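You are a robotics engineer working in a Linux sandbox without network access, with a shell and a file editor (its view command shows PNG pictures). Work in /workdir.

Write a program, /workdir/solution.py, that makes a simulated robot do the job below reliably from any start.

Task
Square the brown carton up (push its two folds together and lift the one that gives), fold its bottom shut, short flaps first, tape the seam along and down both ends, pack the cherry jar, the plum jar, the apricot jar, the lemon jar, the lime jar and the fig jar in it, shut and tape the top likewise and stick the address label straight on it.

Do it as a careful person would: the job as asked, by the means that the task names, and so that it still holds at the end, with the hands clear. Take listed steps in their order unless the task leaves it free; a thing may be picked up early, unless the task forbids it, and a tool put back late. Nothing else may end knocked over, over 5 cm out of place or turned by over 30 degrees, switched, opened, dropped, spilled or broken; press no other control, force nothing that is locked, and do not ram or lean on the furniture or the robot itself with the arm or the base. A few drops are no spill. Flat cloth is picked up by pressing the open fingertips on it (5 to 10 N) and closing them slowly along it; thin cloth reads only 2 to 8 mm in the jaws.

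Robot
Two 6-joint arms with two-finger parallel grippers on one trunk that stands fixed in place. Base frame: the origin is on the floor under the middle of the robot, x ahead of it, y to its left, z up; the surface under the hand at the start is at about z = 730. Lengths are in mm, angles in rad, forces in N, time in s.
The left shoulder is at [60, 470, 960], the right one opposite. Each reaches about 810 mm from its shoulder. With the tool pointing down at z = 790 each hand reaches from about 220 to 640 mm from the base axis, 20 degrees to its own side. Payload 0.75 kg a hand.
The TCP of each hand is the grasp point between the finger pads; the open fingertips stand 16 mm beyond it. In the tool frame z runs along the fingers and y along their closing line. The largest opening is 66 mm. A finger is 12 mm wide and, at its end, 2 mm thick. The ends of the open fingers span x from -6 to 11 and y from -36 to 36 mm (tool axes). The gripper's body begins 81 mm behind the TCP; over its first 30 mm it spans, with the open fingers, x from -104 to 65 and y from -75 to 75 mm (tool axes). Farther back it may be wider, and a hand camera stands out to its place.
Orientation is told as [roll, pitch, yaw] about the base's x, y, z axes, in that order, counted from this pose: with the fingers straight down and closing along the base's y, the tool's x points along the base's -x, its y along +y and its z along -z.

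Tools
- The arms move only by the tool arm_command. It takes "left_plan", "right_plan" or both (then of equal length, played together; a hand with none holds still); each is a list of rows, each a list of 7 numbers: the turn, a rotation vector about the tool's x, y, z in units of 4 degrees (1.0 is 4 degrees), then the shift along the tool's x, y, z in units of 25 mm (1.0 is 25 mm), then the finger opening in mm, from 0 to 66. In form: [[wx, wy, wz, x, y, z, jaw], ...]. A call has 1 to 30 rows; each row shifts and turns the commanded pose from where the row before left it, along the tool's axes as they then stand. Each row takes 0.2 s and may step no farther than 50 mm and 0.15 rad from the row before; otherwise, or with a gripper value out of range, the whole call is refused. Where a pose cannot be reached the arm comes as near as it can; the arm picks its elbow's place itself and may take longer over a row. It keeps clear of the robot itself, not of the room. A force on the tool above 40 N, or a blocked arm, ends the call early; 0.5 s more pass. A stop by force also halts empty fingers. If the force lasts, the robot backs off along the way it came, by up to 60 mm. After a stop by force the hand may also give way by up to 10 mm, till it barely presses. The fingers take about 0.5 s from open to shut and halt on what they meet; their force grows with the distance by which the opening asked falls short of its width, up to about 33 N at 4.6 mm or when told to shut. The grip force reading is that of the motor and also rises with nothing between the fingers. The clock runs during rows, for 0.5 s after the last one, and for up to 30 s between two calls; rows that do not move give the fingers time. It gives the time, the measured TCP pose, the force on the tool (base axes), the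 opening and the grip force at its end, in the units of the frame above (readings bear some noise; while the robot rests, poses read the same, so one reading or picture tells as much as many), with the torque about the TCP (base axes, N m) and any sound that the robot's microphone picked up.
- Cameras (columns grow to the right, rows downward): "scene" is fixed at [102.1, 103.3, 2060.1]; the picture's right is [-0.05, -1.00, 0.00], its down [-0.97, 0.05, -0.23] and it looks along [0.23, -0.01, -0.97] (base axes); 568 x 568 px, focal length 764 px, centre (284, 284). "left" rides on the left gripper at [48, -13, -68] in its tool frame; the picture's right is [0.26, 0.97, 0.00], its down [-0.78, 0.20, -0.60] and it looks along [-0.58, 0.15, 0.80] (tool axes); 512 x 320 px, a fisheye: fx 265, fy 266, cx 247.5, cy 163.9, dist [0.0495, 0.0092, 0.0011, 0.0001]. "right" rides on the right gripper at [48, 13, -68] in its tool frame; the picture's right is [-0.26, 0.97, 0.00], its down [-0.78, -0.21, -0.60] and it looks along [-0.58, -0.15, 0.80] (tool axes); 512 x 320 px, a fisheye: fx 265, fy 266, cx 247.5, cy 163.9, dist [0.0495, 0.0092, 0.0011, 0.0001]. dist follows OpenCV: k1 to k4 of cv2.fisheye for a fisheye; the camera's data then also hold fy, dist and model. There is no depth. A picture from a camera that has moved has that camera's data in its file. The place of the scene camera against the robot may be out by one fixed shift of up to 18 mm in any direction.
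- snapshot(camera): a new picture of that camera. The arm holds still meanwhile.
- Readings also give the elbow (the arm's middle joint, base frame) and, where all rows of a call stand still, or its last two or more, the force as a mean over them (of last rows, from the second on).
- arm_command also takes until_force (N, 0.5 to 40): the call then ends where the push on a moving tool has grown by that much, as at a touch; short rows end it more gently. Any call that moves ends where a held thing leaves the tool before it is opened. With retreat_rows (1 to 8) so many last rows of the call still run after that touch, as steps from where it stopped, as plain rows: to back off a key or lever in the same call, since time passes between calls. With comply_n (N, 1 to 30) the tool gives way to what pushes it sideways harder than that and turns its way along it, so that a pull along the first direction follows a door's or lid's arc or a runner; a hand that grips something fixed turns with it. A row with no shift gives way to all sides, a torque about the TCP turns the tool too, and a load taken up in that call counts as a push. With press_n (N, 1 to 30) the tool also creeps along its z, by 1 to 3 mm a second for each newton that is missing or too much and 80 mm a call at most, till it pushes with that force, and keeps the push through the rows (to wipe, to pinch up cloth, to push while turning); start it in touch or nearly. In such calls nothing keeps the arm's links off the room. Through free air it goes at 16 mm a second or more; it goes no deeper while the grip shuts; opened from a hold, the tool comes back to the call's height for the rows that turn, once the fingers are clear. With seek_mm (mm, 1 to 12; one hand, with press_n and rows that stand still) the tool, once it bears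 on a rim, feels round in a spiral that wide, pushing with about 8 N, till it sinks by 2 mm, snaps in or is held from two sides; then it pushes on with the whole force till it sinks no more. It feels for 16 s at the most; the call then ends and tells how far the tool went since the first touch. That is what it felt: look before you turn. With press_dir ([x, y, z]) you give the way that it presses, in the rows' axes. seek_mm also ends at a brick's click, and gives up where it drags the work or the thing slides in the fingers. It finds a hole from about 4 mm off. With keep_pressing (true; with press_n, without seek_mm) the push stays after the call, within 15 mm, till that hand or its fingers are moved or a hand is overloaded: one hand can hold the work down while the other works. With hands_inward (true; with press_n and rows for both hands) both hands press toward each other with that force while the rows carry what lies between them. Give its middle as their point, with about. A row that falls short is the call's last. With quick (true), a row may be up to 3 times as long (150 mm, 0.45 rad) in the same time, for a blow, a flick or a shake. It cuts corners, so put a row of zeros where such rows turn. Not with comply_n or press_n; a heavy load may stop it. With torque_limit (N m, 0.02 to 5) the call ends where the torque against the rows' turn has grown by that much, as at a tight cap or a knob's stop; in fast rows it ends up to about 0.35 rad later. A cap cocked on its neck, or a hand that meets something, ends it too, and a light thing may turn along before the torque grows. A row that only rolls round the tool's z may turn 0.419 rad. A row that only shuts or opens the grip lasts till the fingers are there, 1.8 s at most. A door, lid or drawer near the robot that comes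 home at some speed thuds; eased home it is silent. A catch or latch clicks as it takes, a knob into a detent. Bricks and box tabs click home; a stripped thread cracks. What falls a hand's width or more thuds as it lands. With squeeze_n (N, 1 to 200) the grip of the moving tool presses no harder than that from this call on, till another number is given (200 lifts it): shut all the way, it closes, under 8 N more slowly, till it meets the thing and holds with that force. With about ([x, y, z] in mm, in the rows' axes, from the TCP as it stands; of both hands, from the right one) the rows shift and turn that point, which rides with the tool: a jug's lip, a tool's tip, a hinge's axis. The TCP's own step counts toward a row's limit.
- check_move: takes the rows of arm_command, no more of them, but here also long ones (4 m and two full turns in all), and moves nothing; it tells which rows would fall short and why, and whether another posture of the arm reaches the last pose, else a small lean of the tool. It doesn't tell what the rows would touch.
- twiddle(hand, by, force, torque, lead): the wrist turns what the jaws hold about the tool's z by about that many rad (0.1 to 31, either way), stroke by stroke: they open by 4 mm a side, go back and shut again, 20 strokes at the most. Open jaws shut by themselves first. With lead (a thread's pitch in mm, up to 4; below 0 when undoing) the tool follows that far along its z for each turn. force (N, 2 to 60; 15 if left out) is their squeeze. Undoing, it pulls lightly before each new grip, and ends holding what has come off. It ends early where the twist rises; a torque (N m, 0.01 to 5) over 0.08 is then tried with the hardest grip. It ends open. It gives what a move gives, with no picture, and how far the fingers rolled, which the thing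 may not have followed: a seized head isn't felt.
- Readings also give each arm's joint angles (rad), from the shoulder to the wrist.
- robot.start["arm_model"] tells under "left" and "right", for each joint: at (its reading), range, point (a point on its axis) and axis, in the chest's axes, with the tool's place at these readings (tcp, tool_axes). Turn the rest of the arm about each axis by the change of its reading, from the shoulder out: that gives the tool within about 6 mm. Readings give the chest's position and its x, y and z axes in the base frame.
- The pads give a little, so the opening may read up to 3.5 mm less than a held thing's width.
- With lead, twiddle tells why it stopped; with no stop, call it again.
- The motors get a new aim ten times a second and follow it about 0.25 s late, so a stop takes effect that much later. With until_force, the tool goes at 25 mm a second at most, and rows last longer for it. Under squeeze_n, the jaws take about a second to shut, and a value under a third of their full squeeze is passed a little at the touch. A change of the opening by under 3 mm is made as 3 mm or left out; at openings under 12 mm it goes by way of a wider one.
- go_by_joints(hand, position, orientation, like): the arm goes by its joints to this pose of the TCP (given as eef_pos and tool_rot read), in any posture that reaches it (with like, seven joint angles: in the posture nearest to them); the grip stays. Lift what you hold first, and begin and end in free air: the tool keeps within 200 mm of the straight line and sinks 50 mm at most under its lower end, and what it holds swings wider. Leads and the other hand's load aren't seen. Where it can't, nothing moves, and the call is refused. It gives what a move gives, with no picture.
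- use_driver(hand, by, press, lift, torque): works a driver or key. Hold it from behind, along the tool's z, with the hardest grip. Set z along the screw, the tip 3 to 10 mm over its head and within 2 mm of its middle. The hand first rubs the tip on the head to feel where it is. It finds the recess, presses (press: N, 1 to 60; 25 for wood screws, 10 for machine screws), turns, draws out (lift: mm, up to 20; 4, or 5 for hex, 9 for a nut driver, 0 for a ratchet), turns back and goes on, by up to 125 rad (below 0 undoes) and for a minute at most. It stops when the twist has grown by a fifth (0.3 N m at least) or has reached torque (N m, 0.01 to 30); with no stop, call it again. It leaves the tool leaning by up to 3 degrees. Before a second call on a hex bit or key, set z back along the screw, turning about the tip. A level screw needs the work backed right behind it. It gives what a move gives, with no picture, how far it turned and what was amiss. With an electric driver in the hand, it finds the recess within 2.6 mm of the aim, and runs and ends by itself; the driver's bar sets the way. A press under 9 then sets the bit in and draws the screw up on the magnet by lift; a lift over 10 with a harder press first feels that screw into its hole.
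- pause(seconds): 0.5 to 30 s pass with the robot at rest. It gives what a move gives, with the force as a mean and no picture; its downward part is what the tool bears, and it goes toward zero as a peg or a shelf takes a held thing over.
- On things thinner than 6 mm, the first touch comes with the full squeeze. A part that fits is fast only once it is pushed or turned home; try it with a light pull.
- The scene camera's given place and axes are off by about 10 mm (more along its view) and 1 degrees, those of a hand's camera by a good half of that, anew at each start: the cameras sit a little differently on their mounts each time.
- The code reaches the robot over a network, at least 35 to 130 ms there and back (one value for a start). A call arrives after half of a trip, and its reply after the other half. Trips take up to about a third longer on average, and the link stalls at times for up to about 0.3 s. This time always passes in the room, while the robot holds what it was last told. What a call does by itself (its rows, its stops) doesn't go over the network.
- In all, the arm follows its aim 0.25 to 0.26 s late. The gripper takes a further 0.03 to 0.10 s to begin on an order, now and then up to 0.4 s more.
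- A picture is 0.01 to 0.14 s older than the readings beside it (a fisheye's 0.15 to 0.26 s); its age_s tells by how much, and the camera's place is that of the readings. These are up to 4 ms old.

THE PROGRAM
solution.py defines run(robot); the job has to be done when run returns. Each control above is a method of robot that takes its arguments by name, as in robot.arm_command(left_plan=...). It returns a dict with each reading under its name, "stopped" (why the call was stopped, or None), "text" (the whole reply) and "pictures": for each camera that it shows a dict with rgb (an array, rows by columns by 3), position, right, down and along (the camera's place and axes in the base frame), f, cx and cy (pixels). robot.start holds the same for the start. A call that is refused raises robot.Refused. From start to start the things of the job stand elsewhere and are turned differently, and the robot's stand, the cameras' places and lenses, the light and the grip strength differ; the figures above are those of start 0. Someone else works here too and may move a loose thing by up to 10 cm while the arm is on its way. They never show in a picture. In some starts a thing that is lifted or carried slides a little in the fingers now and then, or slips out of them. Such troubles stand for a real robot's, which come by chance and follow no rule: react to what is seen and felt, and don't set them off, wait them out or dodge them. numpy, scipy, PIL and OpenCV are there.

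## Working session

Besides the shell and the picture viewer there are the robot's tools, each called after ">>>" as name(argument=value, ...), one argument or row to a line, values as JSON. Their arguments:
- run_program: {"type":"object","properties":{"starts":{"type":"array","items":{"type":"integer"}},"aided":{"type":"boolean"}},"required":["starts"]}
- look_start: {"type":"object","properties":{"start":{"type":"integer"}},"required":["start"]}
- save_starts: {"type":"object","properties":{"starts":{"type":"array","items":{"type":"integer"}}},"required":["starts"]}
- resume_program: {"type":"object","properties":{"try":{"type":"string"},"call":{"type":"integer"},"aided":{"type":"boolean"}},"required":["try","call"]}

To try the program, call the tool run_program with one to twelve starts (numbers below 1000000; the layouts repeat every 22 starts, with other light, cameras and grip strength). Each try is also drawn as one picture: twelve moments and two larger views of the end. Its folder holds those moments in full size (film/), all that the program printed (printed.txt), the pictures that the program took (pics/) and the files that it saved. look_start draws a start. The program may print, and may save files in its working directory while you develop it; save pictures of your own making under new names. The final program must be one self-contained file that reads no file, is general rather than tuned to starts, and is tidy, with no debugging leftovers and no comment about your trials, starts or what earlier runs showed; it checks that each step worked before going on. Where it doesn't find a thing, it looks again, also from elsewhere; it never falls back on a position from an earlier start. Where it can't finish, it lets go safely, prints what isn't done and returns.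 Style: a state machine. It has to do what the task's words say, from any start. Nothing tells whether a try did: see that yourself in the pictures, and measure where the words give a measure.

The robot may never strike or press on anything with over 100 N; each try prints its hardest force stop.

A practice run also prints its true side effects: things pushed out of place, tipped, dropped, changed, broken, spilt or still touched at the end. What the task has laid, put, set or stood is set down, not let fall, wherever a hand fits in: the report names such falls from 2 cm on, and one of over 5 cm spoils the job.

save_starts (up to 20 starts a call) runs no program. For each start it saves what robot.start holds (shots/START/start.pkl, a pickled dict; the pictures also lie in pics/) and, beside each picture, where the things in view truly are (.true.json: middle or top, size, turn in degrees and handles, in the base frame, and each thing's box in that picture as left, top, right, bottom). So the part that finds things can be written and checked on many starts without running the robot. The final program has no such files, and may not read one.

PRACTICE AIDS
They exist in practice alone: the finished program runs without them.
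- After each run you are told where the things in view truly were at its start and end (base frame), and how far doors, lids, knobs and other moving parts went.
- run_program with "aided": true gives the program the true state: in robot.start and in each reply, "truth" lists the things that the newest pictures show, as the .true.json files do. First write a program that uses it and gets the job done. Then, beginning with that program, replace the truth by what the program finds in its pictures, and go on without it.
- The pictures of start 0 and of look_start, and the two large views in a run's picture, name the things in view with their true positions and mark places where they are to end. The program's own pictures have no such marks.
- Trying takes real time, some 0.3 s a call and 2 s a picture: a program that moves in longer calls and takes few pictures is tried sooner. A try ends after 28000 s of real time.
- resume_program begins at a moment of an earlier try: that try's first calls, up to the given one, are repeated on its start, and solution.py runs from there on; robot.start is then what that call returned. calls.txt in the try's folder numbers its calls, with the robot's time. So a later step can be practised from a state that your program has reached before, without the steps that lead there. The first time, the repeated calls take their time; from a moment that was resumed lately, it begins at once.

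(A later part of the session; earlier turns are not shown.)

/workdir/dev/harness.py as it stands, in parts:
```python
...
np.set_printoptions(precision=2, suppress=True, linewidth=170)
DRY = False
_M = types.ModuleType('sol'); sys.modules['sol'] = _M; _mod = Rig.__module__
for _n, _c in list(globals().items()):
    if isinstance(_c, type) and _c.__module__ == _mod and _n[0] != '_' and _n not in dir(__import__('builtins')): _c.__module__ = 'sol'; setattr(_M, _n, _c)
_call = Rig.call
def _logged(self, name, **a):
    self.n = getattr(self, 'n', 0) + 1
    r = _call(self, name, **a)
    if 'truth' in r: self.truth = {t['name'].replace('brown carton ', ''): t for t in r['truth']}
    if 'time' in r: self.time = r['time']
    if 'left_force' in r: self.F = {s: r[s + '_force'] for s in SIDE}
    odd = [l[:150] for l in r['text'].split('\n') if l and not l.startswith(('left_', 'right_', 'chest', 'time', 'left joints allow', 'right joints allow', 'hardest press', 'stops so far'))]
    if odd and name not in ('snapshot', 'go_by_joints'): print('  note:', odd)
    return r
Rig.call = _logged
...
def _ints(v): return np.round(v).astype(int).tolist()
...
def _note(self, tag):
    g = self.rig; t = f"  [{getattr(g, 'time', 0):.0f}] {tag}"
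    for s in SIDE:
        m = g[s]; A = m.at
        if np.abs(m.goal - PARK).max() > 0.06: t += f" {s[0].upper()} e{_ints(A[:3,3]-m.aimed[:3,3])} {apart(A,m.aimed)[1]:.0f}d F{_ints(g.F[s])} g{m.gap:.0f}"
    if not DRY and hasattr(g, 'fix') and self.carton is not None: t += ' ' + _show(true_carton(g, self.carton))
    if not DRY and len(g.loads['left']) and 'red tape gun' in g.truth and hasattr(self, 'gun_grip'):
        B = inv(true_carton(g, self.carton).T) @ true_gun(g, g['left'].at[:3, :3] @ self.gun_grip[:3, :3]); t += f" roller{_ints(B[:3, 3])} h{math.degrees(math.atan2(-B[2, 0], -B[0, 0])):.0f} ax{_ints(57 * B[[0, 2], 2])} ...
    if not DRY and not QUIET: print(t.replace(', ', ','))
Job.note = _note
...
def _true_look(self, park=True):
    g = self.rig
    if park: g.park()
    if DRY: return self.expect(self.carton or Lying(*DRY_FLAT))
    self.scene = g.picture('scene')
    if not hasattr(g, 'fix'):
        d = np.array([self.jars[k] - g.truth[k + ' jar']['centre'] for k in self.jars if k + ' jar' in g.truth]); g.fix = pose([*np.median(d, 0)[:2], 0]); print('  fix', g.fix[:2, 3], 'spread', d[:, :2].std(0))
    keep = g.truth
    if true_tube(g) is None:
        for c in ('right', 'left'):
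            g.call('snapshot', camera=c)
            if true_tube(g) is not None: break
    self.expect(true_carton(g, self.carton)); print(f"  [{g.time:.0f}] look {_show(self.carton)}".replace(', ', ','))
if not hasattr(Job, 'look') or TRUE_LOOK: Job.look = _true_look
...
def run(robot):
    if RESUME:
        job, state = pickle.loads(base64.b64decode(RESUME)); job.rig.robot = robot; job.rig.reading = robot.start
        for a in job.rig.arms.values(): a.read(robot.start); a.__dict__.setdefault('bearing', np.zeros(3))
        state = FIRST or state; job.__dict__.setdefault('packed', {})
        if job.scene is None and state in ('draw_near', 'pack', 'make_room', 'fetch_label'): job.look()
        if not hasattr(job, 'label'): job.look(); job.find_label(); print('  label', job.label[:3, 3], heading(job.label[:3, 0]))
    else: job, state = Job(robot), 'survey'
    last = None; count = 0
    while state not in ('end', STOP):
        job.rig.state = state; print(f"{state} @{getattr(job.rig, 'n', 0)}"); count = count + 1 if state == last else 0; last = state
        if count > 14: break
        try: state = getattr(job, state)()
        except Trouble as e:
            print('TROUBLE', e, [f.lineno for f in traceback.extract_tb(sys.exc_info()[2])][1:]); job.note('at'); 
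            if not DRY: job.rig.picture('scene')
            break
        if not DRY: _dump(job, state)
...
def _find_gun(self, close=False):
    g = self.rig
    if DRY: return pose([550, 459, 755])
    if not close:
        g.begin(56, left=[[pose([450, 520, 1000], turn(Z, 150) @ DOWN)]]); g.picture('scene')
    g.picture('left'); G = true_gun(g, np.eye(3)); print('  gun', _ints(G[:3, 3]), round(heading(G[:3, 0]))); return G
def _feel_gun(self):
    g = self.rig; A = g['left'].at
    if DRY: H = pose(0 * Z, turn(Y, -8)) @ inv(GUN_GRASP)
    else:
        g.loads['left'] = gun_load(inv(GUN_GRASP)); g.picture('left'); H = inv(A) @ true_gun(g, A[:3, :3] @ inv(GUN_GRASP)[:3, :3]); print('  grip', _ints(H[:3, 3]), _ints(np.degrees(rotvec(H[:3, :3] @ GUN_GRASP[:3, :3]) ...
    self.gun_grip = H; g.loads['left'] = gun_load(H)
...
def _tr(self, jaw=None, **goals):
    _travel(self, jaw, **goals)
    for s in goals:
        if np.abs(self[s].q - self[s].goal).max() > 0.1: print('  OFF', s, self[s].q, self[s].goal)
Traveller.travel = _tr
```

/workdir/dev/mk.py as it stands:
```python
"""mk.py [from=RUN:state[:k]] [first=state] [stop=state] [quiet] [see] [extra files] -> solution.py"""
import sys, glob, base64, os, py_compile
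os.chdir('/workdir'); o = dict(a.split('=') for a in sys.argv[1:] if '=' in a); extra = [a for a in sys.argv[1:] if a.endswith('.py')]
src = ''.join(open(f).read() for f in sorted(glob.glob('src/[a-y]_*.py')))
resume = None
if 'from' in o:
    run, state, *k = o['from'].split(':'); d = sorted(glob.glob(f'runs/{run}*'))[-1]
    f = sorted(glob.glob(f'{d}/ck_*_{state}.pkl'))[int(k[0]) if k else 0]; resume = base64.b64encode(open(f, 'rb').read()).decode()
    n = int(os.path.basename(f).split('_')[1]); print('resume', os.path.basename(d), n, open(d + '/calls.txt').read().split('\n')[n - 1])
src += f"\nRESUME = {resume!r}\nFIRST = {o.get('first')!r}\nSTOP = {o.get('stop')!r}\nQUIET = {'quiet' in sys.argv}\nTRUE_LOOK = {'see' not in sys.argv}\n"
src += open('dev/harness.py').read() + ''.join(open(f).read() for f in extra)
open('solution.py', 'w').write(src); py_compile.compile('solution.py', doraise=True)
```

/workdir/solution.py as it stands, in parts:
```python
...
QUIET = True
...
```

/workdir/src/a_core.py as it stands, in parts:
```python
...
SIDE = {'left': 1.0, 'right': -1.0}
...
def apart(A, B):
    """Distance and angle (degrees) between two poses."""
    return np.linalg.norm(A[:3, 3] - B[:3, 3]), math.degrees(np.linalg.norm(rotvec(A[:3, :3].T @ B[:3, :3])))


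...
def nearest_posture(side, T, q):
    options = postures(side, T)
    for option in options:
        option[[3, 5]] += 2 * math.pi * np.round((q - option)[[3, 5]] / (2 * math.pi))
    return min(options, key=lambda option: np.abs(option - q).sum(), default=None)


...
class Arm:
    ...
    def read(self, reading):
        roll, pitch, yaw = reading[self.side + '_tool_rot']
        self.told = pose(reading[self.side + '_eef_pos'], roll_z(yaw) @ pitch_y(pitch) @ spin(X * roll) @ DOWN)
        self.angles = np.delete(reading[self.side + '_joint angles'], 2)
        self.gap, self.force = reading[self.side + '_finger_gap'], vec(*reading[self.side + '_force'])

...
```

>>> run_program(
  starts=[14,7,3,9,12],
  aided=true,
)

```text
start 14: the program ran to its end; ended at 112 s after 82 calls; force stops 0; side effects: none; picture: runs/091_start14/film.png
truly, at the start (base frame, mm): cherry jar middle [359.0, -1.0, 753.0], turned 149.0 degrees; brown carton inside top [431.0, 351.0, 808.0], turned -128.0 degrees; plum jar middle [496.0, -199.0, 753.0], turned 54.0 degrees; apricot jar middle [432.0, -75.0, 753.0], turned -180.0 degrees; lemon jar middle [354.0, -158.0, 753.0], turned -41.0 degrees; lime jar middle [453.0, 20.0, 753.0], turned -69.0 degrees; fig jar middle [531.0, -53.0, 753.0], turned -21.0 degrees; address label middle [640.0, -84.0, 805.0], turned -81.0 degrees; dipstick middle [280.0, -625.0, 770.0], turned -90.0 degrees; chives seedling middle [495.0, -690.0, 772.0], turned -90.0 degrees; dipstick block middle [280.0, -625.0, 744.0], turned -90.0 degrees; brown carton back wall middle [379.0, 202.0, 741.0], turned to 178.0 degrees (shut 90.0, open 0.0); basil name plate middle [280.0, -535.0, 754.0], turned -90.0 degrees; brown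 carton back bottom flap middle [304.0, 260.0, 741.0], turned to 0.0 degrees (shut 90.0, open 0.0); brown carton back top flap middle [453.0, 145.0, 741.0], turned to 0.0 degrees (shut 90.0, open 0.0); planter trough middle [396.0, -490.0, 761.0], turned -90.0 degrees
truly, at the end (base frame, mm): cherry jar middle [359.0, -1.0, 753.0], turned 149.0 degrees; plum jar middle [496.0, -199.0, 753.0], turned 54.0 degrees; apricot jar middle [590.0, -176.0, 753.0], turned 165.0 degrees; lemon jar middle [440.0, -145.0, 753.0], turned -41.0 degrees; lime jar middle [453.0, 20.0, 753.0], turned -69.0 degrees; fig jar middle [531.0, -53.0, 753.0], turned -21.0 degrees; address label middle [640.0, -84.0, 805.0], turned -81.0 degrees; brown carton right top flap middle [431.0, 123.0, 734.0], turned to -0.0 degrees (shut 90.0, open 0.0); growing cup middle [295.0, -285.0, 752.0], turned -90.0 degrees; growing cup middle [385.0, -285.0, 752.0], turned -90.0 degrees; brown carton back top flap middle [453.0, 145.0, 741.0], turned to 0.0 degrees (shut 90.0, open 0.0); brown carton right wall middle [360.0, 178.0, 734.0], turned to 2.0 degrees (shut 90.0, open 0.0); growing cup middle [475.0, -285.0, 752.0], turned -90.0 degrees; brown carton back wall middle [379.0, 202.0, 741.0], turned to 178.0 degrees (shut 90.0, open 0.0); brown carton right bottom flap middle [289.0, 234.0, 734.0], turned to -0.0 degrees (shut 90.0, open 0.0); brown carton back bottom flap middle [304.0, 260.0, 741.0], turned to 0.0 degrees (shut 90.0, open 0.0)
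truly, parts that move: brown carton back wall turns from 90 (shut) to 0 (open) degrees: 178 at the start, 178 to 178 on the way, 178 at the end; brown carton back bottom flap turns from 90 (shut) to 0 (open) degrees: 0 at the start, 0 to 0 on the way, 0 at the end; brown carton back top flap turns from 90 (shut) to 0 (open) degrees: 0 at the start, 0 to 0 on the way, 0 at the end; brown carton front bottom flap turns from 90 (shut) to 0 (open) degrees: 0 at the start, 0 to 0 on the way, 0 at the end; brown carton left bottom flap turns from 90 (shut) to 0 (open) degrees: 0 at the start, 0 to 0 on the way, 0 at the end; brown carton left top flap turns from 90 (shut) to 0 (open) degrees: 0 at the start, 0 to 0 on the way, 0 at the end; brown carton left wall turns from 90 (shut) to 0 (open) degrees: 2 at the start, 2 to 2 on the way, 2 at the end; brown carton front top flap turns from 90 (shut) to 0 (open) degrees: 0 at the start, 0 to 0 on the way, 0 at the end
survey @0
  fix [4.35 5.16] spread [0.59 0.54]
  [39] look L[475,325,-38,2] t[-0.01,1.0,0.0]
make_room @26
  [65] look L[475,326,-38,2] t[0.01,1.0,-0.0]
make_room @47
  [90] look L[475,326,-38,2] t[0.01,1.0,-0.0]
make_room @65
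TROUBLE the cherry jar is not in the hand [1310, 1303, 1289, 1263]

start 7: the program ran to its end; ended at 82 s after 63 calls; force stops 0; side effects: pc carton is still touched; pc carton right is still touched; pc carton back is still touched; pc carton left is still touched; pc carton back bottom is still touched; picture: runs/091_start7/film.png
truly, at the start (base frame, mm): cherry jar middle [342.0, -253.0, 753.0], turned 133.0 degrees; brown carton inside top [338.0, 264.0, 808.0], turned -115.0 degrees; plum jar middle [524.0, -87.0, 753.0], turned -131.0 degrees; apricot jar middle [569.0, 183.0, 753.0], turned 28.0 degrees; lemon jar middle [442.0, -199.0, 753.0], turned -32.0 degrees; lime jar middle [577.0, -4.0, 753.0], turned 88.0 degrees; fig jar middle [388.0, -88.0, 753.0], turned 173.0 degrees; address label middle [629.0, -173.0, 805.0], turned -81.0 degrees; brown carton back wall middle [320.0, 107.0, 741.0], turned to 178.0 degrees (shut 90.0, open 0.0); brown carton back top flap middle [405.0, 67.0, 741.0], turned to 0.0 degrees (shut 90.0, open 0.0); brown carton left wall middle [396.0, 270.0, 738.0], turned to 2.0 degrees (shut 90.0, open 0.0); brown carton front top flap middle [468.0, 203.0, 732.0], turned to 0.0 degrees (shut 90.0, open 0.0); brown carton left top flap middle [477.0, 232.0, 738.0], turned to 0.0 degrees (shut 90.0, open 0.0); brown carton right wall middle [307.0, 80.0, 734.0], turned to 2.0 degrees (shut 90.0, open 0.0); brown carton right top flap middle [389.0, 42.0, 734.0], turned to -0.0 degrees (shut 90.0, open 0.0); brown carton back bottom flap middle [235.0, 147.0, 741.0], turned to 0.0 degrees (shut 90.0, open 0.0)
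truly, at the end (base frame, mm): cherry jar middle [342.0, -253.0, 753.0], turned 133.0 degrees; brown carton inside top [340.0, 261.0, 818.0], turned -113.0 degrees; plum jar middle [524.0, -87.0, 753.0], turned -131.0 degrees; apricot jar middle [569.0, 183.0, 753.0], turned 28.0 degrees; lemon jar middle [442.0, -199.0, 753.0], turned -32.0 degrees; lime jar middle [577.0, -4.0, 753.0], turned 88.0 degrees; fig jar middle [459.0, -124.0, 753.0], turned 173.0 degrees; address label middle [629.0, -173.0, 805.0], turned -81.0 degrees; brown carton left wall middle [399.0, 265.0, 753.0], turned to 5.3 degrees (shut 90.0, open 0.0); brown carton right wall middle [318.0, 70.0, 765.0], turned to 5.3 degrees (shut 90.0, open 0.0); brown carton back wall middle [330.0, 100.0, 774.0], turned to 174.7 degrees (shut 90.0, open 0.0); brown carton left bottom flap middle [316.0, 299.0, 749.0], turned to -1.4 degrees (shut 90.0, open 0.0); brown carton left top flap middle [482.0, 230.0, 759.0], turned to 0.0 degrees (shut 90.0, open 0.0); brown carton right bottom flap middle [235.0, 105.0, 759.0], turned to -1.6 degrees (shut 90.0, open 0.0); brown carton right top flap middle [402.0, 36.0, 771.0], turned to -0.0 degrees (shut 90.0, open 0.0); brown carton front bottom flap middle [301.0, 271.0, 740.0], turned to 2.1 degrees (shut 90.0, open 0.0)
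truly, parts that move: brown carton back wall turns from 90 (shut) to 0 (open) degrees: 178 at the start, 168 to 178 on the way, 174.7 at the end; brown carton back top flap turns from 90 (shut) to 0 (open) degrees: 0 at the start, 0 to 0 on the way, 0 at the end; brown carton left wall turns from 90 (shut) to 0 (open) degrees: 2 at the start, 2 to 12 on the way, 5.3 at the end; brown carton front top flap turns from 90 (shut) to 0 (open) degrees: 0 at the start, 0 to 0 on the way, 0 at the end; brown carton left top flap turns from 90 (shut) to 0 (open) degrees: 0 at the start, 0 to 0 on the way, 0 at the end; brown carton right wall turns from 90 (shut) to 0 (open) degrees: 2 at the start, 2 to 12 on the way, 5.3 at the end; brown carton right top flap turns from 90 (shut) to 0 (open) degrees: -0 at the start, -0 to -0 on the way, -0 at the end; brown carton back bottom flap turns from 90 (shut) to 0 (open) degrees: 0 at the start, 0 to 0 on the way, 0 at the end
survey @0
  fix [-0.55 -5.41] spread [1.58 0.86]
  [36] look L[383,237,-25,2] t[-0.01,1.0,0.01]
make_room @26
  [59] look L[383,237,-25,2] t[-0.01,1.0,0.01]
make_room @46
slide @46
square @46
  note: ['stopped in row 7 (right hand): the arm was blocked (hand on something outside); the commanded pose is now the measured one']
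TROUBLE a move was cut short: stopped in row 7 (right hand): the arm was blocked (hand on something outside); the commanded pose is now the measured one [1378, 404, 428]

start 3: the program ran to its end; ended at 134 s after 100 calls; force stops 0; side effects: pc carton back is still touched; picture: runs/091_start3/film.png
truly, at the start (base frame, mm): cherry jar middle [279.0, 0.0, 753.0], turned -156.0 degrees; brown carton inside top [398.0, 341.0, 808.0], turned -103.0 degrees; plum jar middle [320.0, -181.0, 753.0], turned 152.0 degrees; apricot jar middle [592.0, 182.0, 753.0], turned 25.0 degrees; lemon jar middle [371.0, -8.0, 753.0], turned 23.0 degrees; lime jar middle [478.0, 18.0, 753.0], turned -12.0 degrees; fig jar middle [509.0, -189.0, 753.0], turned 67.0 degrees; address label middle [626.0, -113.0, 805.0], turned -71.0 degrees; brown carton back bottom flap middle [322.0, 205.0, 741.0], turned to 0.0 degrees (shut 90.0, open 0.0); brown carton left bottom flap middle [365.0, 379.0, 738.0], turned to 0.0 degrees (shut 90.0, open 0.0); brown carton front bottom flap middle [355.0, 351.0, 732.0], turned to 0.0 degrees (shut 90.0, open 0.0); brown carton back wall middle [413.0, 184.0, 741.0], turned to 178.0 degrees (shut 90.0, open 0.0); brown carton left wall middle [453.0, 359.0, 738.0], turned to 2.0 degrees (shut 90.0, open 0.0); brown carton right bottom flap middle [319.0, 174.0, 734.0], turned to -0.0 degrees (shut 90.0, open 0.0); brown carton right wall middle [406.0, 154.0, 734.0], turned to 2.0 degrees (shut 90.0, open 0.0); brown carton left top flap middle [541.0, 339.0, 738.0], turned to 0.0 degrees (shut 90.0, open 0.0)
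truly, at the end (base frame, mm): cherry jar middle [247.0, -179.0, 753.0], turned -81.0 degrees; brown carton inside top [395.0, 337.0, 814.0], turned -103.0 degrees; plum jar middle [320.0, -181.0, 753.0], turned 152.0 degrees; apricot jar middle [592.0, 182.0, 753.0], turned 25.0 degrees; lemon jar middle [471.0, -102.0, 753.0], turned 9.0 degrees; lime jar middle [428.0, -168.0, 753.0], turned 2.0 degrees; fig jar middle [509.0, -189.0, 753.0], turned 67.0 degrees; address label middle [626.0, -113.0, 805.0], turned -71.0 degrees; brown carton left wall middle [448.0, 355.0, 742.0], turned to 2.0 degrees (shut 90.0, open 0.0); brown carton right wall middle [402.0, 150.0, 742.0], turned to 2.0 degrees (shut 90.0, open 0.0); red tape gun middle [429.0, 549.0, 759.0], turned -1.0 degrees; brown carton back wall middle [409.0, 179.0, 748.0], turned to 178.0 degrees (shut 90.0, open 0.0); brown carton left bottom flap middle [360.0, 374.0, 744.0], turned to 0.0 degrees (shut 90.0, open 0.0); brown carton right bottom flap middle [314.0, 169.0, 744.0], turned to -0.0 degrees (shut 90.0, open 0.0); brown carton left top flap middle [536.0, 335.0, 740.0], turned to -1.1 degrees (shut 90.0, open 0.0); brown carton right top flap middle [490.0, 130.0, 740.0], turned to 1.2 degrees (shut 90.0, open 0.0)
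truly, parts that move: brown carton back bottom flap turns from 90 (shut) to 0 (open) degrees: 0 at the start, 0 to 0 on the way, 0 at the end; brown carton left bottom flap turns from 90 (shut) to 0 (open) degrees: 0 at the start, 0 to 0 on the way, 0 at the end; brown carton front bottom flap turns from 90 (shut) to 0 (open) degrees: 0 at the start, 0 to 0 on the way, 0 at the end; brown carton back wall turns from 90 (shut) to 0 (open) degrees: 178 at the start, 178 to 178 on the way, 178 at the end; brown carton left wall turns from 90 (shut) to 0 (open) degrees: 2 at the start, 2 to 2 on the way, 2 at the end; brown carton right bottom flap turns from 90 (shut) to 0 (open) degrees: -0 at the start, -0 to -0 on the way, -0 at the end; brown carton right wall turns from 90 (shut) to 0 (open) degrees: 2 at the start, 2 to 2 on the way, 2 at the end; brown carton left top flap turns from 90 (shut) to 0 (open) degrees: 0 at the start, -1.1 to 0 on the way, -1.1 at the end
survey @0
  fix [ 3.69 -5.79] spread [0.94 1.41]
  [36] look L[458,296,-12,90] t[0.44,0.87,0.23]
make_room @26
  [61] look L[450,324,-13,2] t[0.0,1.0,-0.0]
make_room @47
  [88] look L[450,324,-13,2] t[0.0,1.0,-0.0]
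make_room @66
  [114] look L[450,324,-13,2] t[0.0,1.0,-0.0]
make_room @85
slide @85
square @85
  note: ['stopped in row 3 (right hand): the arm was blocked (hand on something outside); the commanded pose is now the measured one']
TROUBLE a move was cut short: stopped in row 3 (right hand): the arm was blocked (hand on something outside); the commanded pose is now the measured one [1378, 404, 428]

start 9: the program ran to its end; ended at 479 s after 308 calls; force stops 0; side effects: pc gun is still touched; picture: runs/091_start9/film.png
truly, at the start (base frame, mm): cherry jar middle [307.0, -33.0, 753.0], turned -11.0 degrees; brown carton inside top [269.0, 248.0, 808.0], turned -92.0 degrees; plum jar middle [582.0, 7.0, 753.0], turned 52.0 degrees; apricot jar middle [467.0, -52.0, 753.0], turned -68.0 degrees; lemon jar middle [431.0, -196.0, 753.0], turned 116.0 degrees; lime jar middle [571.0, 174.0, 753.0], turned -161.0 degrees; fig jar middle [326.0, -169.0, 753.0], turned -70.0 degrees; address label middle [549.0, -195.0, 805.0], turned -78.0 degrees; growing cup middle [295.0, -335.0, 752.0], turned -90.0 degrees; brown carton back wall middle [313.0, 96.0, 741.0], turned to 178.0 degrees (shut 90.0, open 0.0); growing cup middle [385.0, -335.0, 752.0], turned -90.0 degrees; brown carton left wall middle [319.0, 276.0, 738.0], turned to 2.0 degrees (shut 90.0, open 0.0); brown carton back bottom flap middle [220.0, 99.0, 741.0], turned to 0.0 degrees (shut 90.0, open 0.0); brown carton right wall middle [312.0, 66.0, 734.0], turned to 2.0 degrees (shut 90.0, open 0.0); brown carton back top flap middle [407.0, 93.0, 741.0], turned to 0.0 degrees (shut 90.0, open 0.0); brown carton front bottom flap middle [224.0, 249.0, 732.0], turned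 to 0.0 degrees (shut 90.0, open 0.0)
truly, at the end (base frame, mm): brown carton middle [304.0, 117.0, 861.0], turned -152.0 degrees; cherry jar middle [416.0, -273.0, 753.0], turned -46.0 degrees; brown carton inside top [341.0, 50.0, 911.0], turned -152.0 degrees; plum jar middle [582.0, 7.0, 753.0], turned 52.0 degrees; apricot jar middle [353.0, -201.0, 753.0], turned -67.0 degrees; lemon jar middle [431.0, -196.0, 753.0], turned 116.0 degrees; lime jar middle [571.0, 174.0, 753.0], turned -161.0 degrees; fig jar middle [281.0, -214.0, 753.0], turned -69.0 degrees; address label middle [549.0, -195.0, 805.0], turned -78.0 degrees; red tape gun middle [470.0, 502.0, 935.0], turned 11.0 degrees; growing cup middle [295.0, -335.0, 752.0], turned -90.0 degrees; chives name plate middle [280.0, -435.0, 754.0], turned -90.0 degrees; growing cup middle [385.0, -335.0, 752.0], turned -90.0 degrees; thyme name plate middle [280.0, -510.0, 754.0], turned -90.0 degrees; growing cup middle [475.0, -335.0, 752.0], turned -90.0 degrees; label rack middle [280.0, -510.0, 738.0], turned -90.0 degrees
truly, parts that move: brown carton back wall turns from 90 (shut) to 0 (open) degrees: 178 at the start, 45 to 178 on the way, 90.3 at the end; brown carton left wall turns from 90 (shut) to 0 (open) degrees: 2 at the start, 2 to 135 on the way, 89.7 at the end; brown carton back bottom flap turns from 90 (shut) to 0 (open) degrees: 0 at the start, -4.8 to 90.3 on the way, 50.4 at the end; brown carton right wall turns from 90 (shut) to 0 (open) degrees: 2 at the start, 2 to 90.8 on the way, 89.7 at the end; brown carton back top flap turns from 90 (shut) to 0 (open) degrees: 0 at the start, 0 to 0 on the way, 0 at the end; brown carton front bottom flap turns from 90 (shut) to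 0 (open) degrees: 0 at the start, -1.6 to 90.3 on the way, 50.4 at the end; brown carton left bottom flap turns from 90 (shut) to 0 (open) degrees: 0 at the start, 0 to 136.8 on the way, 87.1 at the end; brown carton left top flap turns from 90 (shut) to 0 (open) degrees: 0 at the start, 0 to 0 on the way, -0 at the end
survey @0
  fix [ 2.17 -1.47] spread [0.39 1.05]
  [36] look L[320,245,-2,2] t[0.01,1.0,0.01]
make_room @26
  [58] look L[320,245,-2,2] t[0.01,1.0,0.01]
make_room @44
  [83] look L[320,245,-2,2] t[0.01,1.0,0.01]
make_room @63
  [108] look L[320,245,-2,2] t[0.01,1.0,0.01]
make_room @81
  [130] look L[320,245,-2,2] t[0.01,1.0,0.01]
make_room @97
  [154] look L[320,245,-2,2] t[0.01,1.0,0.01]
make_room @116
slide @116
square @116
  [216] look L[388,171,-11,88] t[-0.0,1.0,0.0]
stand @152
  [249] look S[346,115,47,-7,0,0,0,0] t[0.0,0.0,917.0]
crease @175
  [264] look S[353,109,50,-6,18,-2,0,-1] t[0.0,0.0,916.84]
  [281] look S[348,119,50,-6,18,-1,18,-1] t[0.0,0.0,916.96]
fold_short @196
  [319] look S[349,119,50,-3,80,-2,80,-1] t[0.0,-0.0,916.96]
fold_long @219
  [380] look S[340,51,27,0,85,0,85,31] t[0.0,0.0,916.99]
fold_last @249
  [405] look S[340,51,28,-1,86,31,85,31] t[0.0,0.0,917.01]
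press_long @260
  [441] look S[343,48,28,0,87,50,87,50] t[0.0,-0.0,917.0]
fetch_gun @284
  gun [622, 450, 759] 3
  gun [622, 450, 759] 3
  grip [117, 33, 138] [0, -17, 0]
aim_gun @307
TROUBLE the left hand has no way to work at [ 164.  -56. 1135.] [1609, 866, 807]

start 12: the program ran to its end; ended at 141 s after 104 calls; force stops 1, the hardest at 40 N; side effects: pc carton right is still touched; pc carton back is still touched; pc carton left is still touched; picture: runs/091_start12/film.png
truly, at the start (base frame, mm): cherry jar middle [289.0, -95.0, 753.0], turned -71.0 degrees; brown carton inside top [330.0, 270.0, 808.0], turned -90.0 degrees; plum jar middle [324.0, -228.0, 753.0], turned -83.0 degrees; apricot jar middle [552.0, 14.0, 753.0], turned 120.0 degrees; lemon jar middle [362.0, -156.0, 753.0], turned 167.0 degrees; lime jar middle [571.0, 153.0, 753.0], turned -119.0 degrees; fig jar middle [569.0, -225.0, 753.0], turned -146.0 degrees; address label middle [610.0, -110.0, 805.0], turned -90.0 degrees; brown carton left wall middle [380.0, 300.0, 738.0], turned to 2.0 degrees (shut 90.0, open 0.0); brown carton left top flap middle [470.0, 300.0, 738.0], turned to 0.0 degrees (shut 90.0, open 0.0); brown carton front top flap middle [474.0, 270.0, 732.0], turned to 0.0 degrees (shut 90.0, open 0.0); brown carton back wall middle [380.0, 120.0, 741.0], turned to 178.0 degrees (shut 90.0, open 0.0); brown carton back top flap middle [474.0, 120.0, 741.0], turned to 0.0 degrees (shut 90.0, open 0.0); brown carton right wall middle [380.0, 90.0, 734.0], turned to 2.0 degrees (shut 90.0, open 0.0); brown carton left bottom flap middle [290.0, 300.0, 738.0], turned to 0.0 degrees (shut 90.0, open 0.0); brown carton front bottom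 flap middle [286.0, 270.0, 732.0], turned to 0.0 degrees (shut 90.0, open 0.0)
truly, at the end (base frame, mm): cherry jar middle [255.0, -188.0, 753.0], turned 5.0 degrees; plum jar middle [324.0, -228.0, 753.0], turned -83.0 degrees; apricot jar middle [626.0, 218.0, 753.0], turned 150.0 degrees; lemon jar middle [445.0, -159.0, 753.0], turned 166.0 degrees; lime jar middle [571.0, 153.0, 753.0], turned -119.0 degrees; fig jar middle [569.0, -225.0, 753.0], turned -146.0 degrees; address label middle [610.0, -110.0, 805.0], turned -90.0 degrees; brown carton left wall middle [412.0, 260.0, 809.0], turned to 91.5 degrees (shut 90.0, open 0.0); brown carton right wall middle [363.0, 52.0, 809.0], turned to 91.5 degrees (shut 90.0, open 0.0); brown carton left bottom flap middle [324.0, 280.0, 809.0], turned to 0.0 degrees (shut 90.0, open 0.0); brown carton left top flap middle [499.0, 239.0, 809.0], turned to 0.0 degrees (shut 90.0, open 0.0); brown carton right top flap middle [451.0, 31.0, 808.0], turned to 0.1 degrees (shut 90.0, open 0.0); brown carton back wall middle [388.0, 158.0, 885.0], turned to 88.5 degrees (shut 90.0, open 0.0); brown carton right bottom flap middle [276.0, 72.0, 808.0], turned to -0.0 degrees (shut 90.0, open 0.0); brown carton back top flap middle [479.0, 136.0, 885.0], turned to 0.1 degrees (shut 90.0, open 0.0); brown carton back bottom flap middle [297.0, 179.0, 885.0], turned to 0.1 degrees (shut 90.0, open 0.0)
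truly, parts that move: brown carton left wall turns from 90 (shut) to 0 (open) degrees: 2 at the start, 2 to 94.4 on the way, 91.5 at the end; brown carton left top flap turns from 90 (shut) to 0 (open) degrees: 0 at the start, 0 to 0 on the way, 0 at the end; brown carton front top flap turns from 90 (shut) to 0 (open) degrees: 0 at the start, 0 to 0 on the way, 0 at the end; brown carton back wall turns from 90 (shut) to 0 (open) degrees: 178 at the start, 85.6 to 178 on the way, 88.5 at the end; brown carton back top flap turns from 90 (shut) to 0 (open) degrees: 0 at the start, 0 to 0.1 on the way, 0.1 at the end; brown carton right wall turns from 90 (shut) to 0 (open) degrees: 2 at the start, 2 to 94.4 on the way, 91.5 at the end; brown carton left bottom flap turns from 90 (shut) to 0 (open) degrees: 0 at the start, 0 to 0 on the way, 0 at the end; brown carton front bottom flap turns from 90 (shut) to 0 (open) degrees: 0 at the start, 0 to 0 on the way, 0 at the end
survey @0
  fix [-2.34  3.04] spread [0.67 0.78]
  [32] look L[378,273,0,2] t[0.02,1.0,0.01]
make_room @25
  [59] look L[378,273,0,2] t[0.11,0.99,0.0]
make_room @45
  [84] look L[378,273,0,2] t[0.02,1.0,0.01]
make_room @63
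  [111] look L[378,273,0,2] t[0.02,1.0,0.01]
make_room @84
slide @84
square @84
  note: ['stopped in row 4 (left hand): the force on the tool passed its limit at 40 N (the readings are from after the stop); the commanded pose is now the mea']
TROUBLE a move was cut short: stopped in row 4 (left hand): the force on the tool passed its limit at 40 N (the readings are from after the stop); the commanded pose is now the measured one [1382, 404, 428]
```

```bash
cd /workdir; ls runs/091_start7 runs/091_start7/film; tail -22 runs/091_start7/calls.txt | tr '\n' ';'
```

```text
runs/091_start7:
calls.txt
ck_026_make_room.pkl
ck_046_make_room.pkl
ck_046_slide.pkl
ck_046_square.pkl
film
film.png
p_003_scene.pkl
p_006_left.pkl
p_007_right.pkl
p_010_left.pkl
p_011_right.pkl
p_014_left.pkl
p_015_right.pkl
p_018_left.pkl
p_019_right.pkl
p_022_left.pkl
p_023_right.pkl
p_026_scene.pkl
p_033_right.pkl
p_046_scene.pkl
p_063_scene.pkl
pics
printed.txt
solution.py

runs/091_start7/film:
00_0s.png
01_9s.png
02_16s.png
03_28s.png
04_36s.png
05_42s.png
06_53s.png
07_59s.png
08_65s.png
09_75s.png
10_82s.png
11_82s.png
42 53.9 s arm_command;43 55.0 s arm_command;44 56.8 s arm_command;45 59.0 s arm_command;46 59.0 s snapshot;47 62.9 s arm_command;48 63.7 s arm_command;49 64.7 s arm_command;50 65.4 s arm_command;51 67.1 s arm_command;52 68.1 s arm_command;53 69.0 s arm_command;54 70.0 s arm_command;55 71.5 s arm_command;56 72.2 s arm_command;57 73.0 s arm_command;58 73.8 s arm_command;59 75.2 s arm_command;60 76.9 s arm_command;61 79.9 s arm_command;62 81.6 s arm_command;63 81.7 s snapshot;
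```

View /workdir/runs/091_start7/film.png

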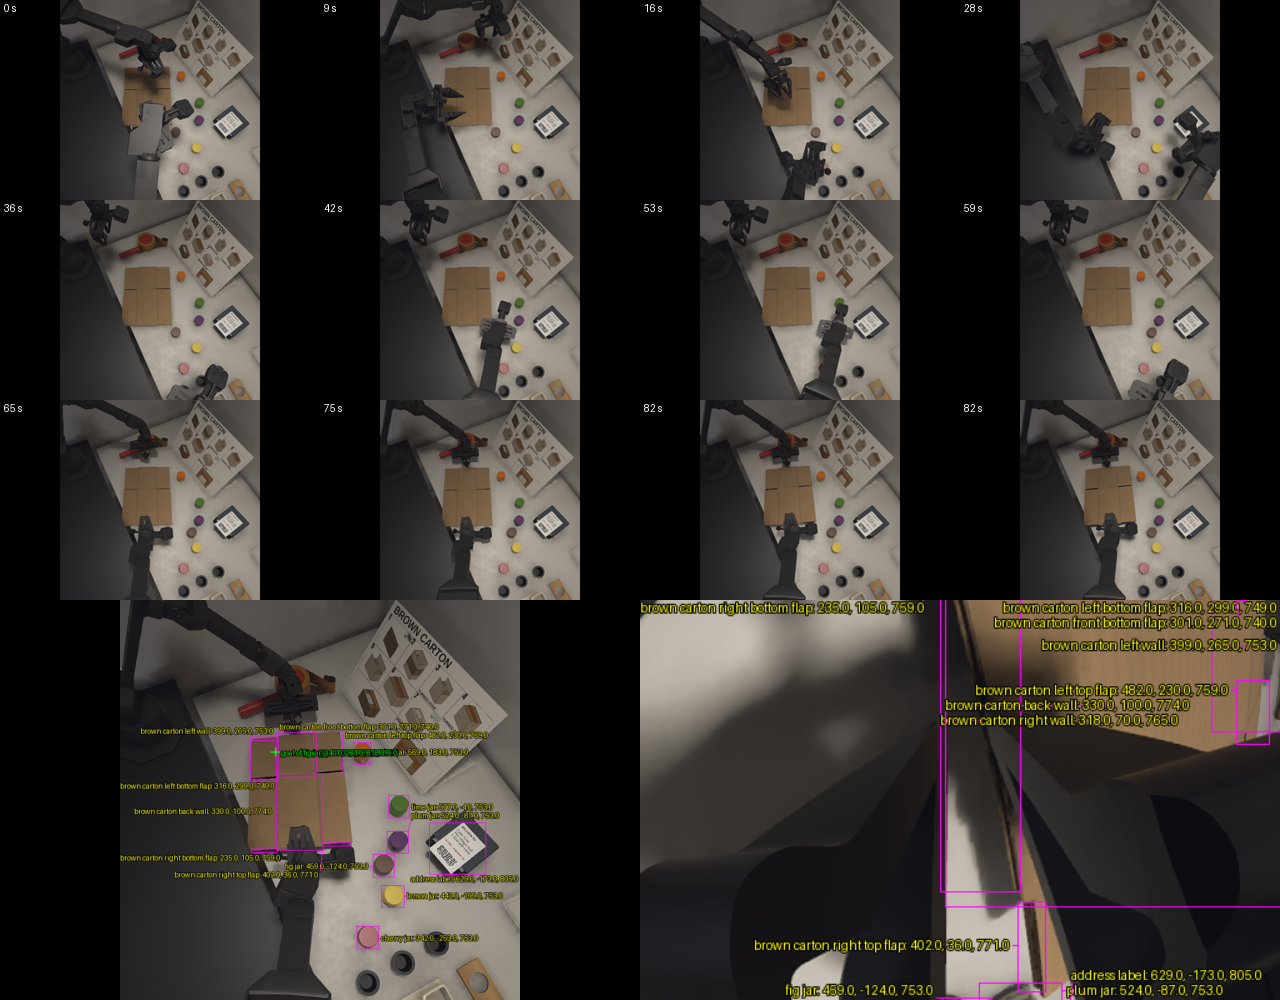

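```bash
cd /workdir && python3 - <<'E'
s=open('dev/harness.py').read()
s=s.replace("DRY = False\n","""DRY = False
import builtins
def _log(*a):
    if DRY: return builtins.print(*a)
    with open('log.txt', 'a') as f: builtins.print(*a, file=f)
""",1)
s=s.replace("""    if odd and name not in ('snapshot', 'go_by_joints'): print('  note:', odd)
""","""    if odd and name not in ('snapshot', 'go_by_joints'): _log('  note:', odd)
    if name == 'arm_command' and not DRY:
        for s in SIDE:
            if s + '_plan' in a:
                m = self[s]; q = nearest_posture(s, m.sent, m.angles)
                if q is not None: _log(f"     #{self.n} {s[0]} n{len(a[s + '_plan'])} lag{_ints((m.sent - m.told)[:3, 3])} {apart(m.sent, m.told)[1]:.0f}d dq{np.round(np.degrees(q - m.angles), 1).tolist()} F{_ints(r[s + '_force'])} g{m.gap:.1f}".replace(', ', ','))
""")
s=s.replace("if not DRY and not QUIET: print(t.replace(', ', ','))","if not DRY: _log(t.replace(', ', ','))")
s=s.replace("""print(f"  [{g.time:.0f}] look""","""_log(f"  [{g.time:.0f}] look""").replace("print('  fix'","_log('  fix'").replace("print('  gun'","_log('  gun'").replace("print('  grip'","_log('  grip'").replace("print('  OFF'","_log('  OFF'")
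s=s.replace("""print(f"{state} @{getattr(job.rig, 'n', 0)}")""","""_log(f"{state} @{getattr(job.rig, 'n', 0)}")""")
s=s.replace("print('TROUBLE', e,","print('TROUBLE', state, str(e)[:110],")
open('dev/harness.py','w').write(s)
E
python3 dev/mk.py from=091_start7:square stop=stand
```

```text
resume 091_start7 46 46 59.0 s snapshot
```

>>> resume_program(
  try="091_start7",
  call=46,
  aided=true,
)

```text
start 7: the program ran to its end; ended at 81 s after 17 calls; force stops 0; side effects: pc carton is still touched; pc carton back is still touched; pc carton back bottom is still touched; picture: runs/092_start7/film.png
truly, at the start (base frame, mm): cherry jar middle [342.0, -253.0, 753.0], turned 133.0 degrees; brown carton inside top [338.0, 264.0, 808.0], turned -115.0 degrees; plum jar middle [524.0, -87.0, 753.0], turned -131.0 degrees; apricot jar middle [569.0, 183.0, 753.0], turned 28.0 degrees; lemon jar middle [442.0, -199.0, 753.0], turned -32.0 degrees; lime jar middle [577.0, -4.0, 753.0], turned 88.0 degrees; fig jar middle [388.0, -88.0, 753.0], turned 173.0 degrees; address label middle [629.0, -173.0, 805.0], turned -81.0 degrees; brown carton back wall middle [320.0, 107.0, 741.0], turned to 178.0 degrees (shut 90.0, open 0.0); brown carton back top flap middle [405.0, 67.0, 741.0], turned to 0.0 degrees (shut 90.0, open 0.0); brown carton left wall middle [396.0, 270.0, 738.0], turned to 2.0 degrees (shut 90.0, open 0.0); brown carton front top flap middle [468.0, 203.0, 732.0], turned to 0.0 degrees (shut 90.0, open 0.0); brown carton left top flap middle [477.0, 232.0, 738.0], turned to 0.0 degrees (shut 90.0, open 0.0); brown carton right wall middle [307.0, 80.0, 734.0], turned to 2.0 degrees (shut 90.0, open 0.0); brown carton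 right top flap middle [389.0, 42.0, 734.0], turned to -0.0 degrees (shut 90.0, open 0.0); brown carton back bottom flap middle [235.0, 147.0, 741.0], turned to 0.0 degrees (shut 90.0, open 0.0)
truly, at the end (base frame, mm): cherry jar middle [342.0, -253.0, 753.0], turned 133.0 degrees; brown carton inside top [338.0, 261.0, 818.0], turned -113.0 degrees; plum jar middle [524.0, -87.0, 753.0], turned -131.0 degrees; apricot jar middle [569.0, 183.0, 753.0], turned 28.0 degrees; lemon jar middle [442.0, -199.0, 753.0], turned -32.0 degrees; lime jar middle [577.0, -4.0, 753.0], turned 88.0 degrees; fig jar middle [459.0, -124.0, 753.0], turned 173.0 degrees; address label middle [629.0, -173.0, 805.0], turned -81.0 degrees; brown carton left wall middle [396.0, 265.0, 753.0], turned to 5.9 degrees (shut 90.0, open 0.0); brown carton right wall middle [314.0, 72.0, 762.0], turned to 5.9 degrees (shut 90.0, open 0.0); brown carton back wall middle [326.0, 101.0, 772.0], turned to 174.1 degrees (shut 90.0, open 0.0); brown carton left bottom flap middle [314.0, 300.0, 749.0], turned to 0.0 degrees (shut 90.0, open 0.0); brown carton right bottom flap middle [231.0, 107.0, 757.0], turned to -1.6 degrees (shut 90.0, open 0.0); brown carton right top flap middle [396.0, 37.0, 766.0], turned to -0.0 degrees (shut 90.0, open 0.0); brown carton left top flap middle [479.0, 230.0, 756.0], turned to 0.0 degrees (shut 90.0, open 0.0); brown carton front bottom flap middle [298.0, 273.0, 739.0], turned to 0.4 degrees (shut 90.0, open 0.0)
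truly, parts that move: brown carton back wall turns from 90 (shut) to 0 (open) degrees: 178 at the start, 167.3 to 178 on the way, 174.1 at the end; brown carton back top flap turns from 90 (shut) to 0 (open) degrees: 0 at the start, 0 to 0 on the way, 0 at the end; brown carton left wall turns from 90 (shut) to 0 (open) degrees: 2 at the start, 2 to 12.7 on the way, 5.9 at the end; brown carton front top flap turns from 90 (shut) to 0 (open) degrees: 0 at the start, 0 to 0 on the way, 0 at the end; brown carton left top flap turns from 90 (shut) to 0 (open) degrees: 0 at the start, 0 to 0 on the way, 0 at the end; brown carton right wall turns from 90 (shut) to 0 (open) degrees: 2 at the start, 2 to 12.7 on the way, 5.9 at the end; brown carton right top flap turns from 90 (shut) to 0 (open) degrees: -0 at the start, -0 to -0 on the way, -0 at the end; brown carton back bottom flap turns from 90 (shut) to 0 (open) degrees: 0 at the start, 0 to 0 on the way, 0 at the end
TROUBLE square a move was cut short: stopped in row 6 (right hand): the arm was blocked (hand on something outside); the comm [1378, 404, 428]
```

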